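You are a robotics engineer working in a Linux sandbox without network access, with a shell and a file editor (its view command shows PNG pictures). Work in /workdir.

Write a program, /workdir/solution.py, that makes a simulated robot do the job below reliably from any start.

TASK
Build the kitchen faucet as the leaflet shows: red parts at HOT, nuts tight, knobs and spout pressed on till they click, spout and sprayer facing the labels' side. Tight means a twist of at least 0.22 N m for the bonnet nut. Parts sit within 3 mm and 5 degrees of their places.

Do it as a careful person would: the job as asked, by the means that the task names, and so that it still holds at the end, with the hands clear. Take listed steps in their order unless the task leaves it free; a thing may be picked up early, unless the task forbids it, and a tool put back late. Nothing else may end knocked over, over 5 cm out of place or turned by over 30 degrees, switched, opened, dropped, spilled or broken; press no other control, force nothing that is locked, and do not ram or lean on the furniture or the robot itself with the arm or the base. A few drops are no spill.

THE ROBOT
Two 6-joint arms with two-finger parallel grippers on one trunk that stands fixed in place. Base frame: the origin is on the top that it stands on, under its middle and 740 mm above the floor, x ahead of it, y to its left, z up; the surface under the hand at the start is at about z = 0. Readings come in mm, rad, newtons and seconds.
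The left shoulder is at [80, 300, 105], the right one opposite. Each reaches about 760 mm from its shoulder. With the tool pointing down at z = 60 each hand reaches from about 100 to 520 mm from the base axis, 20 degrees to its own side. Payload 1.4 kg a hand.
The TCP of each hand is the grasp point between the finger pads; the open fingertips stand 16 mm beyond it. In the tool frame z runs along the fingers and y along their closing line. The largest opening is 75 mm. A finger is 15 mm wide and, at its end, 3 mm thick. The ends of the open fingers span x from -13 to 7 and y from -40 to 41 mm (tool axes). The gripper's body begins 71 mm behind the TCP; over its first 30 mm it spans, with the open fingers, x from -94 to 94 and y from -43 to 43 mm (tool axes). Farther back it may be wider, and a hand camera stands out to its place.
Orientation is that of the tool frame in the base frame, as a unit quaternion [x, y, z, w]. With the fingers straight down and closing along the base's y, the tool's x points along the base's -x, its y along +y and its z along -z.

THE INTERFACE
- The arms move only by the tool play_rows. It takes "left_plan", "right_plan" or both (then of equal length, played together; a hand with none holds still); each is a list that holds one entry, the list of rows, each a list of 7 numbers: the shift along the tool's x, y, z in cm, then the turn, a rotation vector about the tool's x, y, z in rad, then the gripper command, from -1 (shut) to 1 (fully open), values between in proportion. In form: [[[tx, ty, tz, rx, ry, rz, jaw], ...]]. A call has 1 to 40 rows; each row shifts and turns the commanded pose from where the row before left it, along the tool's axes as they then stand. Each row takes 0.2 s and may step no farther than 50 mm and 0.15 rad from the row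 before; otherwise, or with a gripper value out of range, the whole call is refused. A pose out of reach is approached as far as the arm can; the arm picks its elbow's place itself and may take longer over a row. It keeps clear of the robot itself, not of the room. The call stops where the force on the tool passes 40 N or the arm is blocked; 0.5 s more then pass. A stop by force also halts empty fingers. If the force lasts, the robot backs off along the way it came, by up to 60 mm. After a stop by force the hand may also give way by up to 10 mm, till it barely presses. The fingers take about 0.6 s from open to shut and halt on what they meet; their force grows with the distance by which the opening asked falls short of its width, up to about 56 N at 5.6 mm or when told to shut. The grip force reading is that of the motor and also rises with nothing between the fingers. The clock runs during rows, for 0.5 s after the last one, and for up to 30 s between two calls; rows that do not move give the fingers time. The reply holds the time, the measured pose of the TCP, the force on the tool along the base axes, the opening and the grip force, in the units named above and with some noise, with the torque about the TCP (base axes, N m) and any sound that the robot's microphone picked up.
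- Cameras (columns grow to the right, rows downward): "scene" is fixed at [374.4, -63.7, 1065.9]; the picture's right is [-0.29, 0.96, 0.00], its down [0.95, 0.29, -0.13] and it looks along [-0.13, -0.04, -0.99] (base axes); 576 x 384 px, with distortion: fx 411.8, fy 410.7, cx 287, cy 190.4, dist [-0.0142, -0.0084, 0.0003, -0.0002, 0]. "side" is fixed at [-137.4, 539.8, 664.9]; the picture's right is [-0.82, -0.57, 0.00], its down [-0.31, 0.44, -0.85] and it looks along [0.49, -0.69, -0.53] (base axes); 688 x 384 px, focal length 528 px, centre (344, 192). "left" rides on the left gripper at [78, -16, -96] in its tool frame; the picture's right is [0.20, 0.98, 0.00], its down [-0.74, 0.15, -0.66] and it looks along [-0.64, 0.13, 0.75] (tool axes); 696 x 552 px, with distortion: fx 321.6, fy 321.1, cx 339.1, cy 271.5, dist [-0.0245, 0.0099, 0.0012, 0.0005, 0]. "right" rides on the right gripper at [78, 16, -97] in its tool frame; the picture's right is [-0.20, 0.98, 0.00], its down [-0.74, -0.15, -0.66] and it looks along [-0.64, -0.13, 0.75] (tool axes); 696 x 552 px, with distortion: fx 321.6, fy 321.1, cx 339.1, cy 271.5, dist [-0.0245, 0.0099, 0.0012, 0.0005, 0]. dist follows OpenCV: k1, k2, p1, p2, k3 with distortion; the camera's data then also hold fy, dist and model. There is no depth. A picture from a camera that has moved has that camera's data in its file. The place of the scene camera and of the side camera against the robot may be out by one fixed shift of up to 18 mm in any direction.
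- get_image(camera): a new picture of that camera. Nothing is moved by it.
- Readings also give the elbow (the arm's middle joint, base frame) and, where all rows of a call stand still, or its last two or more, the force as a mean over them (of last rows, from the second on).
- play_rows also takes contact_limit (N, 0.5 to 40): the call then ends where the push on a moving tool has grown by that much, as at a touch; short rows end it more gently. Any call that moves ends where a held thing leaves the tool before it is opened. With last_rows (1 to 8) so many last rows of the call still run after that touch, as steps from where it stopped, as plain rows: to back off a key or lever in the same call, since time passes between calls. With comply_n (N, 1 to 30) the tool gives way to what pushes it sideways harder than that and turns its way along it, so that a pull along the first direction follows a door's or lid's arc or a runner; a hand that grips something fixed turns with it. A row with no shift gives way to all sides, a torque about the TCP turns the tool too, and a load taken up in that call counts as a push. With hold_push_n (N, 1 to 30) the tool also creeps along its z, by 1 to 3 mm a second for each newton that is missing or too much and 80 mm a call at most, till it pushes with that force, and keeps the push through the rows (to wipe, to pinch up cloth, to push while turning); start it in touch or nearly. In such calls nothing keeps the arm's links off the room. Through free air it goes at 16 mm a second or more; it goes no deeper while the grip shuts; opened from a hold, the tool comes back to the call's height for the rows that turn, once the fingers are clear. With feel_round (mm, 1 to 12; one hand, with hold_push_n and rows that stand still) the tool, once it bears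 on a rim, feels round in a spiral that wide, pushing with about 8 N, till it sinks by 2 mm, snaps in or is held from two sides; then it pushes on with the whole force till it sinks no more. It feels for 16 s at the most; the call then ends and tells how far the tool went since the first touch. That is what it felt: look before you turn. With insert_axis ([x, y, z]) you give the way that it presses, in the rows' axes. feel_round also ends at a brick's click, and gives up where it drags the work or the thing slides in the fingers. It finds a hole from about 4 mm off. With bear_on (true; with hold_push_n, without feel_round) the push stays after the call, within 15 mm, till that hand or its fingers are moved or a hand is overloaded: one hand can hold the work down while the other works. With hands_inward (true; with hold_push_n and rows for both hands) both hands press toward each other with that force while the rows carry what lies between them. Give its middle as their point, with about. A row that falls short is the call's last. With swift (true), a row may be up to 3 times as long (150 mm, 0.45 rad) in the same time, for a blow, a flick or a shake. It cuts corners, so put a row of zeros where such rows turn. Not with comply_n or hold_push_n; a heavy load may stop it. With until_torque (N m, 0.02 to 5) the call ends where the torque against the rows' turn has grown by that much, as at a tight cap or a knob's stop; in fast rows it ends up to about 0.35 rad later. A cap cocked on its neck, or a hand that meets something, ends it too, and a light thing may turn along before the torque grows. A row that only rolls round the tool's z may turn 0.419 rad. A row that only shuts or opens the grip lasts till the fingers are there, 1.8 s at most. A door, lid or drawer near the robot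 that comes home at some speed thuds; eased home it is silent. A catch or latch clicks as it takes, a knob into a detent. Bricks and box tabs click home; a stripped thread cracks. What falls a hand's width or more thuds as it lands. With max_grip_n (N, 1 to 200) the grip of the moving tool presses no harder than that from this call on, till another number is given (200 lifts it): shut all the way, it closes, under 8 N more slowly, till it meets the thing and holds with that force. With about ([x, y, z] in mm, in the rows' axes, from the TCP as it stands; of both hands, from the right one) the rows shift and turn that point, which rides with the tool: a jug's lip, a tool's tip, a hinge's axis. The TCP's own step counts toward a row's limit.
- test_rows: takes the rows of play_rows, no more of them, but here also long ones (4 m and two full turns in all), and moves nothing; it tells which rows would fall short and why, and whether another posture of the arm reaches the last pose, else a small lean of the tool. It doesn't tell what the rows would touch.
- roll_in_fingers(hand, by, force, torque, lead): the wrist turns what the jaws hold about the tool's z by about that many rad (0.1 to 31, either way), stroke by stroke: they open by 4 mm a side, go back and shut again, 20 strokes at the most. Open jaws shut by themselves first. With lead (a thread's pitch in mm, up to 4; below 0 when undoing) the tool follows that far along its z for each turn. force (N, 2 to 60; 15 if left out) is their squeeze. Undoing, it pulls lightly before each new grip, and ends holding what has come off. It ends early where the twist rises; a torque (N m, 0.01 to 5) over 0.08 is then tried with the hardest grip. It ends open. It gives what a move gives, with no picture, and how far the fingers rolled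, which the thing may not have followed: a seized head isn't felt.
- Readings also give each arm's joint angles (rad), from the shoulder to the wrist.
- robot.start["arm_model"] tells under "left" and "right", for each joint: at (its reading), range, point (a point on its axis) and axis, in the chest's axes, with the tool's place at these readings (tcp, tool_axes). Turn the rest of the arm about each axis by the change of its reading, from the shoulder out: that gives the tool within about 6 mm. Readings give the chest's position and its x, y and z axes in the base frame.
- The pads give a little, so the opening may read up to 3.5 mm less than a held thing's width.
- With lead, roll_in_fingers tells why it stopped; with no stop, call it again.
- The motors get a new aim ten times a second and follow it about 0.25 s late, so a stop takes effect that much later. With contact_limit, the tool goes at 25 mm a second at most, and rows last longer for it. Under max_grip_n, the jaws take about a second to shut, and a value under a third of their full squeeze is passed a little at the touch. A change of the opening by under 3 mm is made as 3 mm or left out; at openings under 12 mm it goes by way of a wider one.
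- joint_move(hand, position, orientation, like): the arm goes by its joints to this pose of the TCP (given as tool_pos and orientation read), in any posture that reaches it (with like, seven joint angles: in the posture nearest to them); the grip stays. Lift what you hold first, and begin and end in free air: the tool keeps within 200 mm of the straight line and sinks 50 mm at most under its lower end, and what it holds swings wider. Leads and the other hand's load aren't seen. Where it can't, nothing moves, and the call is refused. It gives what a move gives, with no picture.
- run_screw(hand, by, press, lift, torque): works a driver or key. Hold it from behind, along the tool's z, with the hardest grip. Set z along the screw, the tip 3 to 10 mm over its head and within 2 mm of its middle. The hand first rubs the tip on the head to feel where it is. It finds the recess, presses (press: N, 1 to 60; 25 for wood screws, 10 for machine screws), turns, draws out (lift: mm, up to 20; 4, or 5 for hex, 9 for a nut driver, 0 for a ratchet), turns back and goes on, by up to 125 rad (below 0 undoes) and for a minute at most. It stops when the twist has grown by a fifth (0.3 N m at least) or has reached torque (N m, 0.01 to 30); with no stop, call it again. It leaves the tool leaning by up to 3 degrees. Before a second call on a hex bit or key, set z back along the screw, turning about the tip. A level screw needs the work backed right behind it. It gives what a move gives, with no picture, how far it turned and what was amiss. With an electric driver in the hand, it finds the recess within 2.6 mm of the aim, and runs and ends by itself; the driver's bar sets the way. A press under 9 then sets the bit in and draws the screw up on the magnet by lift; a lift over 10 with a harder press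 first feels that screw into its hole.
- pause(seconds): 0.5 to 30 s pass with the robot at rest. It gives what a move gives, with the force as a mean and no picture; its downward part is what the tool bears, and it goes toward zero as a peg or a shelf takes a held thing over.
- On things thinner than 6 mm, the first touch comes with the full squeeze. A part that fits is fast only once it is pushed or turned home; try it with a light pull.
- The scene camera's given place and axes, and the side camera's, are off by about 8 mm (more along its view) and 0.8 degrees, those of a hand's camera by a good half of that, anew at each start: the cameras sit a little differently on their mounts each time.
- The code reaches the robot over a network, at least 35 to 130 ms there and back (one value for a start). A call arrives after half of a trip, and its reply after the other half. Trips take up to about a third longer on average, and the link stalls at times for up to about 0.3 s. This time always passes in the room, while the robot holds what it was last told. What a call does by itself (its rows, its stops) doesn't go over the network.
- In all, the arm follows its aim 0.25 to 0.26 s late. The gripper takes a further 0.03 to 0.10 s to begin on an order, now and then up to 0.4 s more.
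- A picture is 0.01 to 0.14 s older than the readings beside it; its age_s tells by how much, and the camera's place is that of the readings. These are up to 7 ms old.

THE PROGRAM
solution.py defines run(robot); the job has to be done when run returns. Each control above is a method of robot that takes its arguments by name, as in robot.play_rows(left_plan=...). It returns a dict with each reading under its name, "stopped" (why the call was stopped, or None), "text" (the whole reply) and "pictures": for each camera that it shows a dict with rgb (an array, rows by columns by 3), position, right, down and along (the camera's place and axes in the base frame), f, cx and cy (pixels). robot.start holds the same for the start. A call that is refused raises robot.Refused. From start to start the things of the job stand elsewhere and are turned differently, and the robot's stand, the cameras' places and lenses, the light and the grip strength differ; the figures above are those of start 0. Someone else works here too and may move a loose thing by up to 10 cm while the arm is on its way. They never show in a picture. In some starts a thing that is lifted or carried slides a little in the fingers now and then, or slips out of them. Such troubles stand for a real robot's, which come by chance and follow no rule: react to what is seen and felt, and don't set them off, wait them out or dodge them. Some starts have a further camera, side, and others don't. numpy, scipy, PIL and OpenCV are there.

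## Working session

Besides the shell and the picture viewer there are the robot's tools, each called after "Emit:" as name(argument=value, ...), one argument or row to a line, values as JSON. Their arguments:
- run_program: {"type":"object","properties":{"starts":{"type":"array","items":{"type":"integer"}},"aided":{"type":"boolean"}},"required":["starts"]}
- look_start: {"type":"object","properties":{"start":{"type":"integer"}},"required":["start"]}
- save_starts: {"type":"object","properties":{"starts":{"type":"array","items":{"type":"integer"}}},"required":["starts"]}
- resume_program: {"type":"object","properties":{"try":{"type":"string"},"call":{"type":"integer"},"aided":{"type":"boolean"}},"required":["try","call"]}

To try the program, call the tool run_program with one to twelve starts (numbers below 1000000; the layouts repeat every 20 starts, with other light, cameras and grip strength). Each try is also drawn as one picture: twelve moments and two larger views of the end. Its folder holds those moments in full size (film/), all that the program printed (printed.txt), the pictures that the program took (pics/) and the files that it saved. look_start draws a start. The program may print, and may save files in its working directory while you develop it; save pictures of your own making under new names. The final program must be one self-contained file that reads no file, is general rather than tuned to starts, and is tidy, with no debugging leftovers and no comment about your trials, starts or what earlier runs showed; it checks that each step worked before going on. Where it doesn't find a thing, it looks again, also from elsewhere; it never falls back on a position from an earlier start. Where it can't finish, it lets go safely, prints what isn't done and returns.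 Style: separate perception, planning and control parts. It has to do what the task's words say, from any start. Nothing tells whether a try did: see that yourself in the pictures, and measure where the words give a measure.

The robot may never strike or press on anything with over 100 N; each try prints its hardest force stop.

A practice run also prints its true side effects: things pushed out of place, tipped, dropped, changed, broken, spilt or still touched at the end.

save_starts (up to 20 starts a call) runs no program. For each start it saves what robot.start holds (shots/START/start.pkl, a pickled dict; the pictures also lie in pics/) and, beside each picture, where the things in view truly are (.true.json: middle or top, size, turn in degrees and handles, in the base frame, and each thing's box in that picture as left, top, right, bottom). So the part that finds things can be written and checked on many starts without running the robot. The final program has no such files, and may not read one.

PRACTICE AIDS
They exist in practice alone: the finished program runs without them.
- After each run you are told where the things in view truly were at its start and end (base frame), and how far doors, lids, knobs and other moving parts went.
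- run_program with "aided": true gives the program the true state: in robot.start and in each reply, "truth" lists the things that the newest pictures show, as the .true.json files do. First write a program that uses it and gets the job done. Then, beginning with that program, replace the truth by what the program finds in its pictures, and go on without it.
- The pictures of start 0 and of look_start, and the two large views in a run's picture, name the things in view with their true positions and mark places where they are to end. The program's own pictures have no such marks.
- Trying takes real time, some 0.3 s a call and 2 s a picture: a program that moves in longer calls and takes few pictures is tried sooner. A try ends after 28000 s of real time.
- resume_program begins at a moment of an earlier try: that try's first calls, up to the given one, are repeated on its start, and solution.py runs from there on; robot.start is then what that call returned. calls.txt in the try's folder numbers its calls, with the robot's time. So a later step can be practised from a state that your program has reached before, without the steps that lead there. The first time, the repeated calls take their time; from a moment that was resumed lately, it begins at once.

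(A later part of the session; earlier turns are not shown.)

```bash
cd /workdir && ./lg 030_start3 38 63 r s t; echo; ./lg 030_start3 636 652 b; echo; ./lg 030_start2 478 530 s t; ./lg 030_start2 570 580 s;  echo; ./lg 030_start4 298 306 s t;./lg 030_start4 391 404 s; ./crop 4 0.3 0 0 1392 1104 030_start3 39 44 46 52 030_start2 497 503 505 579
```

```text
39 see l pla .81 1.1/0.1; pla .84 2.1/0.4
40 felt [0.3 -0.7 1.7] [-0.3 -0.3 0.1] F [0.6, -0.4, 0.4]
40 reached deck plate left cost 0.8 pitch 10 head -136 goal 1 miss [0.3 -0.7 1.7]
41 gap 53.5 52.9
41 way_out [-17.3 10.0 0.0]
44 see l pla .82 1.1/2.7; pla .81 1.2/2.8
44 tight l [-5, 28, 23] body@2
46 see l pla .47 0.6/1.8; pla .61 5.3/1.8; pla .55 10.2/2.9; spo .54 1.8/0.2
51 settled x3 [-23.0 -20.6 28.0] [-6.8 2.9 0.2]
52 see l pla .36 0.7/2.3; pla .67 2.3/15.1; spo .47 3.0/0.2
55 settled x3 [12.3 -56.6 -5.2] [-13.7 -3.6 0.0]
56 see l pla .37 0.9/1.5; pla .76 6.0/13.9
59 settled x3 [8.2 -36.3 6.3] [-8.3 -2.5 -1.7]
60 >> row 1 (left): touch
61 >> row 4 (left): touch
61 felt [8.2 -40.0 24.6] [-9.1 -2.9 -1.7] F [-0.4, 1.0, -0.9]
62 see l pla .72 1.9/4.5; pla .75 1.5/4.7
62 RIM deck plate [-8.9 41.8 23.0] -> [-8.9 41.8 23.0]

640 felt [-1.0 -1.0 -3.9] [-0.4 0.4 -0.0] F [-0.4, -0.4, -0.8]
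640 reached spout right cost 0.9 pitch 32 head 1 goal None miss [-1.0 -1.0 -3.9]
641 gap 18.2 53.3
642 bear 6 moved [-1.9 0.9 -0.7] [0.1 -0.3 0.1] F [-0.2, 0.0, 9.4] T [-0.03, 0.11, 0.01]
643 bear 13 moved [-0.8 -0.7 -0.6] [0.0 -0.1 -0.0] F [6.3, 0.2, 17.9] T [-0.12, 1.58, -0.05]
644 bear 19 moved [-1.2 -2.5 -2.6] [-0.1 0.4 -0.5] F [4.6, -2.6, 22.4] T [-0.05, 1.09, -0.02]
645 bear 26 moved [-0.1 -2.0 -4.2] [-0.2 0.6 -0.6] F [3.5, -1.8, 26.6] T [-0.08, 1.1, -0.09]
646 bear 32 moved [-0.1 -0.4 -0.6] [-0.1 0.0 -0.1] F [3.1, -1.1, 34.7] T [-0.08, 1.0, -0.1]
647 >> heard: snap
647 bear 0 moved [3.2 2.6 7.6] [2.4 -1.1 -0.5] F [5.9, 0.8, 9.2] T [-0.55, 2.02, -0.28]
652 left spout [0.2 -0.7 0.1 -1.9]
652 !! press spout: the spout does not click

481 see bod .74 0.4/0.0; kno .78 0.4/0.1; pla .39 0.0/0.0; hol .86 0.8/0.1; spr .74 0.4/0.0; spo .51 0.8/0.1; spo .50 1.3/0.2
483 settled x2 [0.7 -0.5 -1.2] [-0.1 0.0 -0.2]
484 felt [1.0 -0.9 1.6] [-0.3 -0.3 -0.2] F [-0.1, -0.5, 0.1]
484 reached spout right cost 2.3 pitch 29 head -113 goal 20 miss [1.0 -0.9 1.6]
485 gap 18.9 55.0
487 see spo .50 2.3/0.5; spo .63 1.7/0.7; spo .63 1.9/0.8; bod .61 1.7/0.2; kno .79 0.4/0.1; hol .80 1.5/1.1
489 see spo .67 1.0/0.4; spo .74 6.2/2.7; kno .88 2.5/0.3; kno .82 0.3/0.1
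494 settled x3 [-1.4 1.5 4.1] [1.2 0.1 -0.1]
495 see spo .63 0.4/0.1; spo .74 6.9/2.9; bod .45 0.0/0.0; kno .89 1.6/0.2; kno .89 0.1/0.0; pla .65 0.1/0.0
498 settled x3 [-0.6 2.3 1.4] [0.9 0.4 0.1]
499 see spo .74 0.6/0.3; spo .74 0.9/0.4; bod .59 0.8/0.1; kno .87 0.3/0.0; kno .89 0.0/0.0; pla .70 0.0/0.0
502 settled x3 [-0.1 1.9 2.0] [0.8 0.2 -0.0]
503 >> row 4 (right): touch
504 >> row 3 (right): touch
504 felt [-7.1 1.0 26.8] [1.6 -1.3 -0.1] F [0.3, -1.2, 0.7]
505 see spo .77 1.4/0.6; spo .78 1.3/0.5; bod .63 0.3/0.1; kno .86 0.5/0.1; kno .91 0.2/0.0; pla .44 0.0/0.0
505 RIM spout [-4.8 -1.2 24.8] -> [-5.3 -1.3 22.7]
510 settled x4 [0.2 2.3 1.5] [1.0 0.0 0.3]
511 see spo .75 0.3/0.2; spo .76 0.6/0.4; bod .60 0.1/0.0; kno .88 0.1/0.0; kno .88 0.0/0.0; pla .62 0.0/0.0
514 settled x3 [-0.1 1.6 2.0] [0.9 0.1 0.0]
515 >> row 4 (right): touch
516 >> row 3 (right): touch
516 felt [-3.1 2.8 24.4] [2.2 -0.9 0.0] F [-0.9, 0.3, -1.1]
517 see spo .66 2.2/1.0; spo .71 1.5/0.6; bod .39 0.0/0.0; kno .88 1.2/0.1; kno .91 0.2/0.0; pla .82 0.1/0.0
517 RIM spout [-6.3 2.9 21.7] -> [-6.0 2.9 22.3]
522 settled x4 [-1.0 1.7 1.0] [0.7 0.7 0.0]
523 see spo .69 0.2/0.1; spo .70 0.5/0.2; bod .56 0.2/0.0; kno .86 0.1/0.0; kno .90 0.1/0.0; pla .64 0.1/0.0
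526 settled x3 [-0.8 1.9 1.5] [0.9 0.3 0.2]
527 felt [-1.0 2.1 1.2] [0.9 0.2 0.2] F [3.4, 0.4, -0.3]
528 see spo .68 0.9/0.4; spo .64 2.4/1.0; bod .49 0.3/0.0; kno .86 0.1/0.0; kno .88 0.0/0.0; pla .72 0.1/0.0
528 entered spout [-2.5 -0.2 -1.1] -> [-0.3 0.0 -0.4]
570 gap 18.2 54.9
575 see r kno .74 2.5/0.3; kno .62 0.6/0.1; pla .47 0.1/0.0; rin .47 0.1/0.0; spo .62 1.1/1.8; spo .54 1.9/1.3
577 left spout [0.9 -0.5 1.8 0.1]
577 STEP 14 press spout
579 see spo .36 1.7/1.8; spo .43 1.1/3.2
579 !! press spout: the spout is not where it was

300 settled x2 [-1.0 0.9 -1.4] [0.0 -0.1 0.1]
301 see bod .82 1.0/0.1; nut .87 0.3/0.0; pla .66 0.1/0.0; kno .71 0.2/0.0; kno .71 0.2/4.0
304 settled x3 [-3.9 2.2 -4.7] [0.4 0.8 0.0]
306 felt [-3.3 1.3 -4.1] [0.2 0.5 -0.0] F [-1.0, 0.5, -0.1]
306 !! seat red knob: the fingers met something at the red knob
391 left red knob [0.4 0.5 0.3 0.0]
391 STEP 9 seat blue knob
393 see l kno .66 1.0/0.4; kno .67 1.1/1.3
398 see l kno .59 1.5/0.1; kno .67 1.4/0.4
400 felt [-0.8 0.3 1.4] [-0.1 -0.2 0.1] F [0.3, -0.8, 0.1]
400 reached blue knob left cost 0.6 pitch 30 head 0 goal 20 miss [-0.8 0.3 1.4]
401 gap 45.9 57.6
403 see l kno .70 0.5/1.4; kno .69 0.9/1.4
403 !! seat blue knob: the blue knob can't be set down as it is held
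```

View /workdir/tmp/a.png

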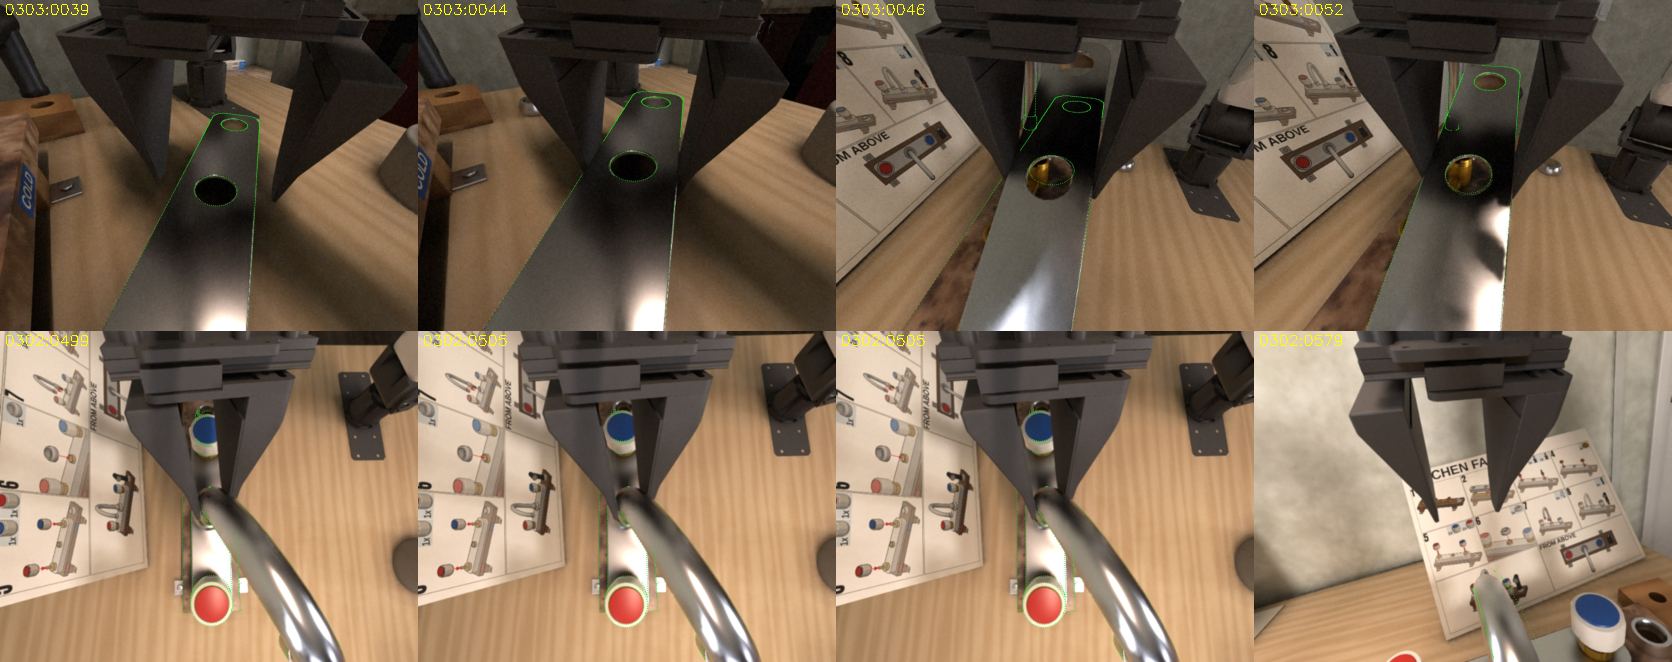

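```bash
cd /workdir && wc -l src/*.py
```

```text
    16 src/00_head.py
   102 src/10_geometry.py
   200 src/15_solids.py
    68 src/20_kit.py
   170 src/22_arm_model.py
   110 src/30_view.py
   142 src/32_belief.py
   277 src/34_world.py
   226 src/36_find.py
   108 src/45_parts.py
   186 src/50_plan.py
   159 src/60_arm.py
   445 src/70_job.py
  2209 total
```

```bash
cd /workdir && cat src/70_job.py
```

```text
# ======================================================================================
# Control: looking, taking and setting down
# ======================================================================================

class Placing:
    """A held part and the pose on a parent that it is to reach."""

    def __init__(self, world, part, parent, goal):
        self.world, self.part, self.parent, self.goal = world, part, parent, goal

    def offset(self, unknowns=None):
        """Where the part is, seen from its goal."""
        return (inverse(self.world.frame(self.parent, unknowns) @ self.goal) @ self.world.frame(self.part, unknowns))[:3, 3]

    def tool(self, height, aside=np.zeros(3), turned=np.eye(4)):
        """The tool's pose that has the part so high over its goal."""
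        return pose(aside + height * UP) @ self.world.frame(self.parent) @ self.goal @ turned @ inverse(self.world.seat(self.part))

    def search(self):
        """Places to try, beside the goal: a camera is least sure along its line of sight."""
        ahead = unit((self.world.frame(self.part) - self.world.camera(self.world.postures[self.part.parent]))[:3, 3] * [1, 1, 0])
        pattern = np.array([(0, 0), (0, 0), (1, 0), (-1, 0), (0, 1), (0, -1), (2, 0), (-2, 0)])
        return 1.8 * pattern @ [ahead, np.cross(UP, ahead)]

    def entered(self):
        """Whether the part, where it came to rest, is in its seat or on the rim; either says more about where it is."""
        height, entry = self.offset()[2], self.part.entry
        inside = height < max(entry - 6, entry / 2)
        if inside:
            self.world.belief.learn(lambda x: self.offset(x)[:2], np.zeros(2), 0.5)
        elif height < entry + 6:
            self.world.belief.learn(lambda x: self.offset(x)[2:], np.array([entry]), 0.5)
        return inside

    def rocking(self, size):
        """Poses of the tool that rock the part about its axis and a little across it."""
        angles, reach = np.linspace(0, 2 * np.pi, 10 + 8 * size), np.linalg.norm(self.part.points[:, :2], axis=1).max()
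        turns = size * np.c_[0.01 * np.sin(2 * angles), 0.01 * np.sin(3 * angles), 1.5 / reach * np.sin(angles)]
        return [self.tool(self.offset()[2], turned=spin(*vector)) for vector in turns]


class Handler:
    """Moves parts with whichever arm suits, one arm at a time."""
    HOLD_DOUBT = np.array([1.2, 0.5, 1.2, 1.2 * DEG, 2 * DEG, 1.5 * DEG])

    def __init__(self, robot, kit):
        self.world, self.kit = World(robot.start), kit
        self.arms = {hand: Arm(robot, self.world, hand) for hand in HANDS}
        self.finder, self.planner = Finder(self.world, kit), Planner(self.world)
        self.surveys, self.stale = 0, True

    def travel(self, arm, goal, opening=None):
        opening = arm.opening if opening is None else opening
        postures, rooms = zip(*Space(self.world, arm.hand).route(goal, max(arm.gap(), opening)))
        if min(rooms) < -6:
            raise Mishap("there is no free way")
        arm.opening = opening
        arm.follow(postures, [np.clip(15 + room, 15, 45) for room in rooms])

    def park(self, hand):
        if np.abs(self.world.joints(hand) - parked(hand)).max() > 0.1:
            self.travel(self.arms[hand], parked(hand), None if self.world.held_by(hand) else FULL_GAP)

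    def use(self, hand):
        self.park(OTHER[hand])
        return self.arms[hand]

    def survey(self):
        """Looks over the whole table with both hands' cameras."""
        views, first = [], self.surveys == 0
        for hand in sorted(HANDS, key=lambda hand: np.abs(self.world.joints(hand) - parked(hand)).max() < 0.1):
            arm, postures, pictures = self.arms[hand], survey_postures(hand, self.surveys), []
            if first:
                arm.follow(raised(hand, self.world.joints(hand), (80, 160, 230)))
            else:
                self.travel(arm, postures[0], FULL_GAP)
            for posture in postures:
                arm.follow([posture])
                pictures.append(arm.picture())
            if first:
                self.world.measure_mount(hand, pictures)
            views += [self.world.view(hand, picture) for picture in pictures]
        self.finder.take_stock(views)
        self.surveys, self.stale = self.surveys + 1, False

    def watch(self, arm, focus=None):
        """Takes a picture and measures what is held, what is near the hand, and the thing of interest."""
        world, view, held = self.world, arm.look(), self.world.held_by(arm.hand)
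        if held:
            self.check_hold(arm, view, held)
        for thing in sorted(world.things, key=lambda thing: (thing is not self.kit.body, thing.parent is None)):
            near = thing.shape.distance(carry(inverse(world.frame(thing)), arm.pose()[None, :3, 3]), 200)[0] < 170
            if near and thing not in (held, focus) and world.sight(view, thing) > 0.2:
                loose = thing.parent is None and thing is not self.kit.body
                if loose:
                    world.belief.loosen(thing, doubt(1, 0, 0, 1))
                fit = world.measure(view, thing)
                self.stale |= loose and fit.share > 0.6 and fit.support < 0.35
        if focus:
            spreads = (doubt(0.3, 0.5, 0.3, 2), doubt(2, 4, 2, 10)) if focus.parent else (doubt(2, 0, 0, 2), doubt(12, 0.5, 0.5, 15))
            if not self.refit(view, focus, spreads):
                self.stale = True
                raise Mishap(f"the {focus.name} is not where it was")

    def refit(self, view, thing, spreads):
        """Measures a thing that may have moved; tells whether it was found."""
        found = self.world.follow(view, thing, spreads)
        if found and thing in self.kit.keyed and thing.parent is not self.kit.body and self.world.better_yaw(view, thing):
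            self.world.follow(view, thing, [spreads[0] + doubt(0, 0, 0, 3)])
        return found

    def check_hold(self, arm, view, part):
        """Measures how a part sits in the fingers: it may have slid, or swung about their closing line."""
        if abs(arm.gap() - part.width) > 6:
            raise Mishap(f"the {part.name} has left the fingers")
        wide = self.HOLD_DOUBT * [4, 1, 4, 1, 3, 2]
        if not self.refit(view, part, (self.HOLD_DOUBT / 2, wide, wide * [2, 1, 2, 2, 1.5, 1.5])):
            hold = self.world.seat(part)
            frames = [spin(y=angle) @ hold for angle in np.arange(-48, 49, 12) * DEG]
            if not locate(self.world, part, frames, wide, [view], Finder.LEAST, arm.hand):
                self.world.put(part, hold, self.HOLD_DOUBT, arm.hand)

    def over(self, arm, part, tool):
        """Postures that lead straight up from a pose of the tool until the fingers are clear of a part."""
        top = carry(self.world.frame(part), part.points)[:, 2].max()
        height = max(top + 18 - carry(tool, FINGER_TIP)[2], 30)
        return raised(arm.hand, arm.readings_for(tool), np.linspace(0, height, int(height / 30) + 2)[1:])

    def reach(self, part, plan, place=None):
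        """Brings the open jaws round a part as a plan chooses; the plan is made anew after each look from above."""
        def target():
            return (place() if place else self.world.frame(part)) @ part.approaches[choice.grip]

        def turn_from(tool):
            return np.linalg.norm(difference(target(), tool)[3:])

        choice = plan()
        for number in range(4):
            if not np.isfinite(choice.cost):
                break
            arm = self.use(choice.hand)
            self.travel(arm, self.over(arm, part, target())[-1], part.opening)
            self.watch(arm, part)
            before, choice = target(), plan()
            if not np.isfinite(choice.cost) or choice.hand != arm.hand or (number < 2 and turn_from(before) > 35 * DEG):
                continue
            way = self.over(arm, part, target())
            self.travel(arm, way[-1])
            for joints in way[-2::-1]:
                arm.line(self.world.tool(Posture(arm.hand, joints)))
            hover, before = self.world.tool(Posture(arm.hand, way[0])) @ inverse(target()), target()
            arm.settle(hover @ target(), 1.5)
            self.watch(arm, part)
            if turn_from(before) > 15 * DEG:
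                choice = plan()
                continue
            arm.settle(hover @ target(), 1.2)
            self.planner.shunned.append((arm.hand, part, target()))
            if arm.feel_to(target()) > 5:
                raise Mishap(f"the fingers met something at the {part.name}")
            return arm, choice
        raise Mishap(f"no hand gets at the {part.name}")

    def close_on(self, arm, part, force=200.0):
        arm.set_opening(0, force)
        if abs(arm.gap() - part.width) > 4:
            raise Mishap(f"the jaws missed the {part.name}")

    def take(self, part, plan):
        """Grips a part; from then on it rides with the hand."""
        arm, choice = self.reach(part, plan)
        self.close_on(arm, part)
        self.planner.shunned.pop()
        hold = inverse(arm.pose()) @ self.world.frame(part)
        self.world.put(part, shift(y=-(hold @ part.grips[choice.grip])[1, 3]) @ hold, self.HOLD_DOUBT, arm.hand)
        return arm, choice

    def pick_up(self, part, plan):
        """Takes a part and lifts it clear of where it stood; from under an edge it is first drawn out."""
        rise, on_table = part.clear if part.parent else part.rise, part.stands and not part.parent
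        arm, _ = self.take(part, plan)
        way = Space(self.world, arm.hand).way_out(part) if on_table else np.zeros(3)
        arm.borne, tip, start = part.weight, carry(inverse(self.world.seat(part)), FINGER_TIP), arm.pose()
        if way.any():
            arm.line(pose(way) @ start, 4.0)
        arm.line(pose(way + rise * UP) @ start, 6.0)
        self.watch(arm)
        if part.stands and np.linalg.norm(carry(self.world.seat(part), tip) - FINGER_TIP) > 6:
            raise Mishap(f"the {part.name} slid in the fingers")
        return arm

    def set_down(self, arm, part, parent, goals, extra=0.0):
        """Lowers the held part into the handiest of some poses on a parent; gives that pose."""
        holds = inverse(self.world.seat(part))[None]
        costs = self.planner.placing_costs(arm.hand, part, holds, self.world.frame(parent) @ goals)[0] + extra
        if not np.isfinite(costs.min()):
            raise Mishap(f"the {part.name} can't be set down as it is held")
        placing = Placing(self.world, part, parent, goals[costs.argmin()])
        self.travel(arm, raised(arm.hand, arm.readings_for(placing.tool(part.clear)), (0, 16))[-1])
        self.watch(arm)
        arm.line(placing.tool(part.clear if parent else 8))
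        if not (self.insert(arm, placing) if parent else arm.feel_to(placing.tool(-2), 3.5) < 7):
            arm.line(placing.tool(part.clear))
            raise Mishap(f"the {part.name} does not go into its place")
        return placing.goal

    def insert(self, arm, placing):
        """Lines a part up by sight and lowers it; where it lands on the rim it is lifted and tried again nearby."""
        hover = placing.part.entry + 6
        for number, aside in enumerate(placing.search()):
            arm.line(placing.tool(hover, aside))
            for tolerance in (0.7,) if number else (1.5, 0.7):
                arm.settle(placing.tool(hover, aside), tolerance)
                self.watch(arm)
            arm.settle(placing.tool(hover, aside), 0.7)
            for size in range(4):
                if size:
                    arm.trace(placing.rocking(size), 5.0, until_torque=0.25)
                arm.feel_to(placing.tool(-2, aside * (size == 0)), 3.5)
                self.watch(arm)
                if not placing.entered():
                    break
                if placing.offset()[2] < 2.4:
                    return True
        return False

    def let_go(self, arm, part, frame, parent=None):
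        """Leaves the held part where it should now be on a parent, and looks at it as the fingers draw clear."""
        arm.borne = 0.0
        arm.bear_down(0.0)
        self.world.put(part, frame, doubt(1, 1.5, 1, 3) if parent else doubt(2, 0.3, 0.3, 3), parent)
        arm.set_opening(part.parting)
        way = self.over(arm, part, arm.pose())
        for number, joints in enumerate(way):
            arm.line(self.world.tool(Posture(arm.hand, joints)), 10.0)
            if number == 0:
                self.watch(arm, part)

    def put_away(self, arm, part, in_holder):
        """Gives the held part a safe place: a free hole of the holder, or a free spot of the table."""
        world, holder = self.world, self.kit.holder
        if in_holder and (holes := self.finder.holes()):
            goals = np.array([inverse(world.frame(holder)) @ hole @ spin(z=yaw) for hole in holes for yaw in YAWS])
            goal = world.frame(holder) @ self.set_down(arm, part, holder, goals)
        else:
            goals = (self.planner.table_spots(part, 12, world.frame(part)[:2, 3])[:, None] @ part.turns).reshape(-1, 4, 4)
            goal = self.set_down(arm, part, None, goals, np.linalg.norm((goals - world.frame(part))[:, :3], axis=(1, 2)) / 200)
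        self.let_go(arm, part, goal)

    def back_off(self, arm):
        """After a mishap: opens an empty hand a little, and lifts it straight out of wherever it is."""
        arm.borne = 0.0
        arm.bear_down(0.0)
        if arm.opening == 0:
            arm.set_opening(min(arm.gap() + 12, FULL_GAP))
        for joints in raised(arm.hand, self.world.joints(arm.hand), (20, 45)) if arm.pose()[2, 3] < 280 else ():
            arm.line(self.world.tool(Posture(arm.hand, joints)), 10.0)


def swung(axis, tool, angle, pace):
    """Poses that turn a tool about the z of a frame, by at most pace rad each."""
    angles = np.linspace(0, angle, int(np.ceil(abs(angle) / pace)) + 1)[1:]
    return [axis @ spin(z=yaw) @ inverse(axis) @ tool for yaw in angles]


# ======================================================================================
# The job
# ======================================================================================

class Builder(Handler):
    """Goes through the leaflet's steps, checking each, and trying it again where it failed."""
    SNUG, TIGHT, TRIES = 0.15, 0.35, 6

    def __init__(self, robot):
        super().__init__(robot, Kit())
        self.seated, self.depths = set(), {}

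    def offset(self, part):
        """How far a part is off its seat: across and up in mm, leaning and turned in rad."""
        error = inverse(self.world.frame(self.kit.body) @ part.seat) @ self.world.frame(part)
        yaw = wrap(heading(error), part.symmetry) if part.symmetry else 0.0
        return np.linalg.norm(error[:2, 3]), error[2, 3] + self.depths.get(part, 0.0), tilt(error), yaw

    def home(self, part):
        """The pose on the body that a part has if it sits right, turned as it is now."""
        yaw = heading(inverse(self.world.frame(self.kit.body)) @ self.world.frame(part))
        return part.seat @ shift(z=-self.depths.get(part, 0.0)) @ spin(z=yaw)

    def leave(self, arm, part):
        """Lets go of a part on its seat and checks that it sits right; from then on it serves as a landmark."""
        self.let_go(arm, part, self.home(part), self.kit.body)
        across, up, lean, _ = self.offset(part)
        if across > 3 or abs(up) > 3.5 or lean > 5 * DEG:
            raise Mishap(f"the {part.name} does not sit right")
        self.world.put(part, self.home(part), doubt(0.4, 1, 0.5, 1.5), self.kit.body)
        self.seated.add(part)

    def seat(self, part):
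        """Brings a part onto its seat; by way of the table if no hand can do that at once."""
        world, planner, body = self.world, self.planner, self.kit.body
        if part in self.depths:
            return
        goals, extra = part.seat @ part.turns, 0.0
        if not part.stands:
            goals, extra = part.seat @ np.array([spin(z=yaw) for yaw in YAWS]), (YAWS > 0) + 0.3 * np.abs(wrap(YAWS))

        def direct():
            return planner.carrying(part, world.frame(part), world.frame(body) @ goals, extra)

        if part.stands and direct().cost > 5:
            spots = planner.table_spots(part, 8, (240, 0))
            onward = np.repeat([planner.carrying(part, spot, world.frame(body) @ goals).cost for spot in spots], len(part.turns))
            spots = (spots[:, None] @ part.turns).reshape(-1, 4, 4)

            def relay():
                return planner.carrying(part, world.frame(part), spots, onward)

            if len(spots) and relay().cost + 1 < direct().cost:
                arm = self.pick_up(part, relay)
                self.let_go(arm, part, self.set_down(arm, part, None, spots, onward))
        arm = self.pick_up(part, direct)
        arm.snapped = False
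        self.set_down(arm, part, body, goals, extra)
        if arm.snapped:
            self.depths[part] = self.kit.SNAP_TRAVEL
        self.leave(arm, part)

    def face(self, part):
        """Swivels a seated part until it faces the labels' side."""
        for _ in range(6):
            if abs(self.offset(part)[3]) < 2.5 * DEG:
                return
            arm, choice = self.take(part, lambda: self.planner.turning(part, self.world.frame(part), -self.offset(part)[3]))
            arm.trace(swung(self.world.frame(part), arm.pose(), choice.goal, 0.08))
            self.leave(arm, part)
        raise Mishap(f"the {part.name} does not face the labels' side")

    def tighten(self, nut):
        """Screws a nut down, stroke by stroke: quickly in a light grip until it is snug, then slowly in a hard one."""
        def axis():
            return self.world.frame(self.kit.body) @ nut.seat @ shift(z=1.5 - self.kit.NUT_TRAVEL)

        def go_back():
            arm.bear_down(0.0)
            arm.set_opening(nut.opening)
            turned = wrap(heading(inverse(axis()) @ arm.pose() @ inverse(start) @ axis()) - choice.goal / 2) + choice.goal / 2
            arm.trace(swung(axis(), start, turned, 0.13)[-2::-1] + [start])
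            return abs(turned)

        self.world.belief.loosen(nut, doubt(0, 2, 0, 0))
        arm, choice = self.reach(nut, lambda: self.planner.turning(nut, axis(), -210 * DEG), axis)
        self.planner.shunned.pop()
        start, total, tight = axis() @ nut.grips[choice.grip], 0.0, False
        while total < 12 * np.pi and not tight:
            self.close_on(arm, nut, 25.0)
            snug = not arm.trace(swung(axis(), start, choice.goal, 0.11), 1.5, until_torque=self.SNUG)
            total += max(go_back(), 0.5)
            if snug:
                self.close_on(arm, nut)
                tight = not arm.trace(swung(axis(), start, max(choice.goal, -0.9), 0.025), 1.5, until_torque=self.TIGHT)
                total += go_back()
        self.depths[nut] = self.kit.NUT_TRAVEL
        self.leave(arm, nut)
        if not tight:
            raise Mishap("a bonnet nut does not get tight")

    def press(self, part):
        """Presses a seated part down, harder and harder, until it clicks."""
        if part in self.depths:
            return
        arm, _ = self.take(part, lambda: self.planner.pressing(part))
        arm.snapped = False
        for push in np.linspace(0, PRESS, 6)[1:]:
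            arm.bear_down(push)
            if arm.snapped:
                self.depths[part] = self.kit.SNAP_TRAVEL
                break
        self.leave(arm, part)
        if part not in self.depths:
            raise Mishap(f"the {part.name} does not click")

    def steps(self):
        kit = self.kit
        return ([(self.seat, part) for part in (kit.plate, *kit.cartridges)]
                + [(step, nut) for nut in kit.nuts for step in (self.seat, self.tighten)]
                + [(step, part) for part in kit.knobs for step in (self.seat, self.press)]
                + [(self.seat, kit.ring), (self.seat, kit.spout), (self.face, kit.spout), (self.press, kit.spout),
                   (self.face, kit.spout), (self.seat, kit.sprayer), (self.face, kit.sprayer)])

    def recover(self, last_resort=False):
        """Frees the hands after a mishap, without dropping what they hold."""
        for arm in self.arms.values():
            part = self.world.held_by(arm.hand)
            if part and part in self.seated:
                self.let_go(arm, part, self.home(part), self.kit.body)
            elif part and abs(arm.gap() - part.width) < 6:
                self.put_away(arm, part, not part.stands and not last_resort)
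            else:
                if part:
                    self.world.forget(part)
                self.stale |= arm.pose()[2, 3] < 280
                self.back_off(arm)

    def attempt(self, step, part):
        """Does one step; after a mishap it frees the hands, looks round anew if need be, and tries again."""
        for number in range(self.TRIES):
            try:
                if number:
                    self.recover()
                if self.stale or part not in self.world.things:
                    self.survey()
                for thing in (self.kit.body, part):
                    if thing not in self.world.things:
                        self.stale = True
                        raise Mishap(f"the {thing.name} is not to be seen")
                step(part)
                return True
            except Mishap as mishap:
                print(f"{step.__name__} {part.name}: {mishap}")
        return False

    def clear_away(self):
        """Frees the hands and parks them."""
        for number in range(self.TRIES):
            try:
                if any(self.world.held_by(hand) for hand in HANDS):
                    self.recover(number > 1)
                for hand in HANDS:
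                    self.park(hand)
                return
            except Mishap as mishap:
                print(f"parking: {mishap}")

    def build(self):
        steps = self.steps()
        while steps and self.attempt(*steps[0]):
            steps.pop(0)
        self.clear_away()
        print("Not done: " + ", ".join(f"{step.__name__} {part.name}" for step, part in steps) if steps else "The faucet is built.")


def run(robot):
    Builder(robot).build()
```

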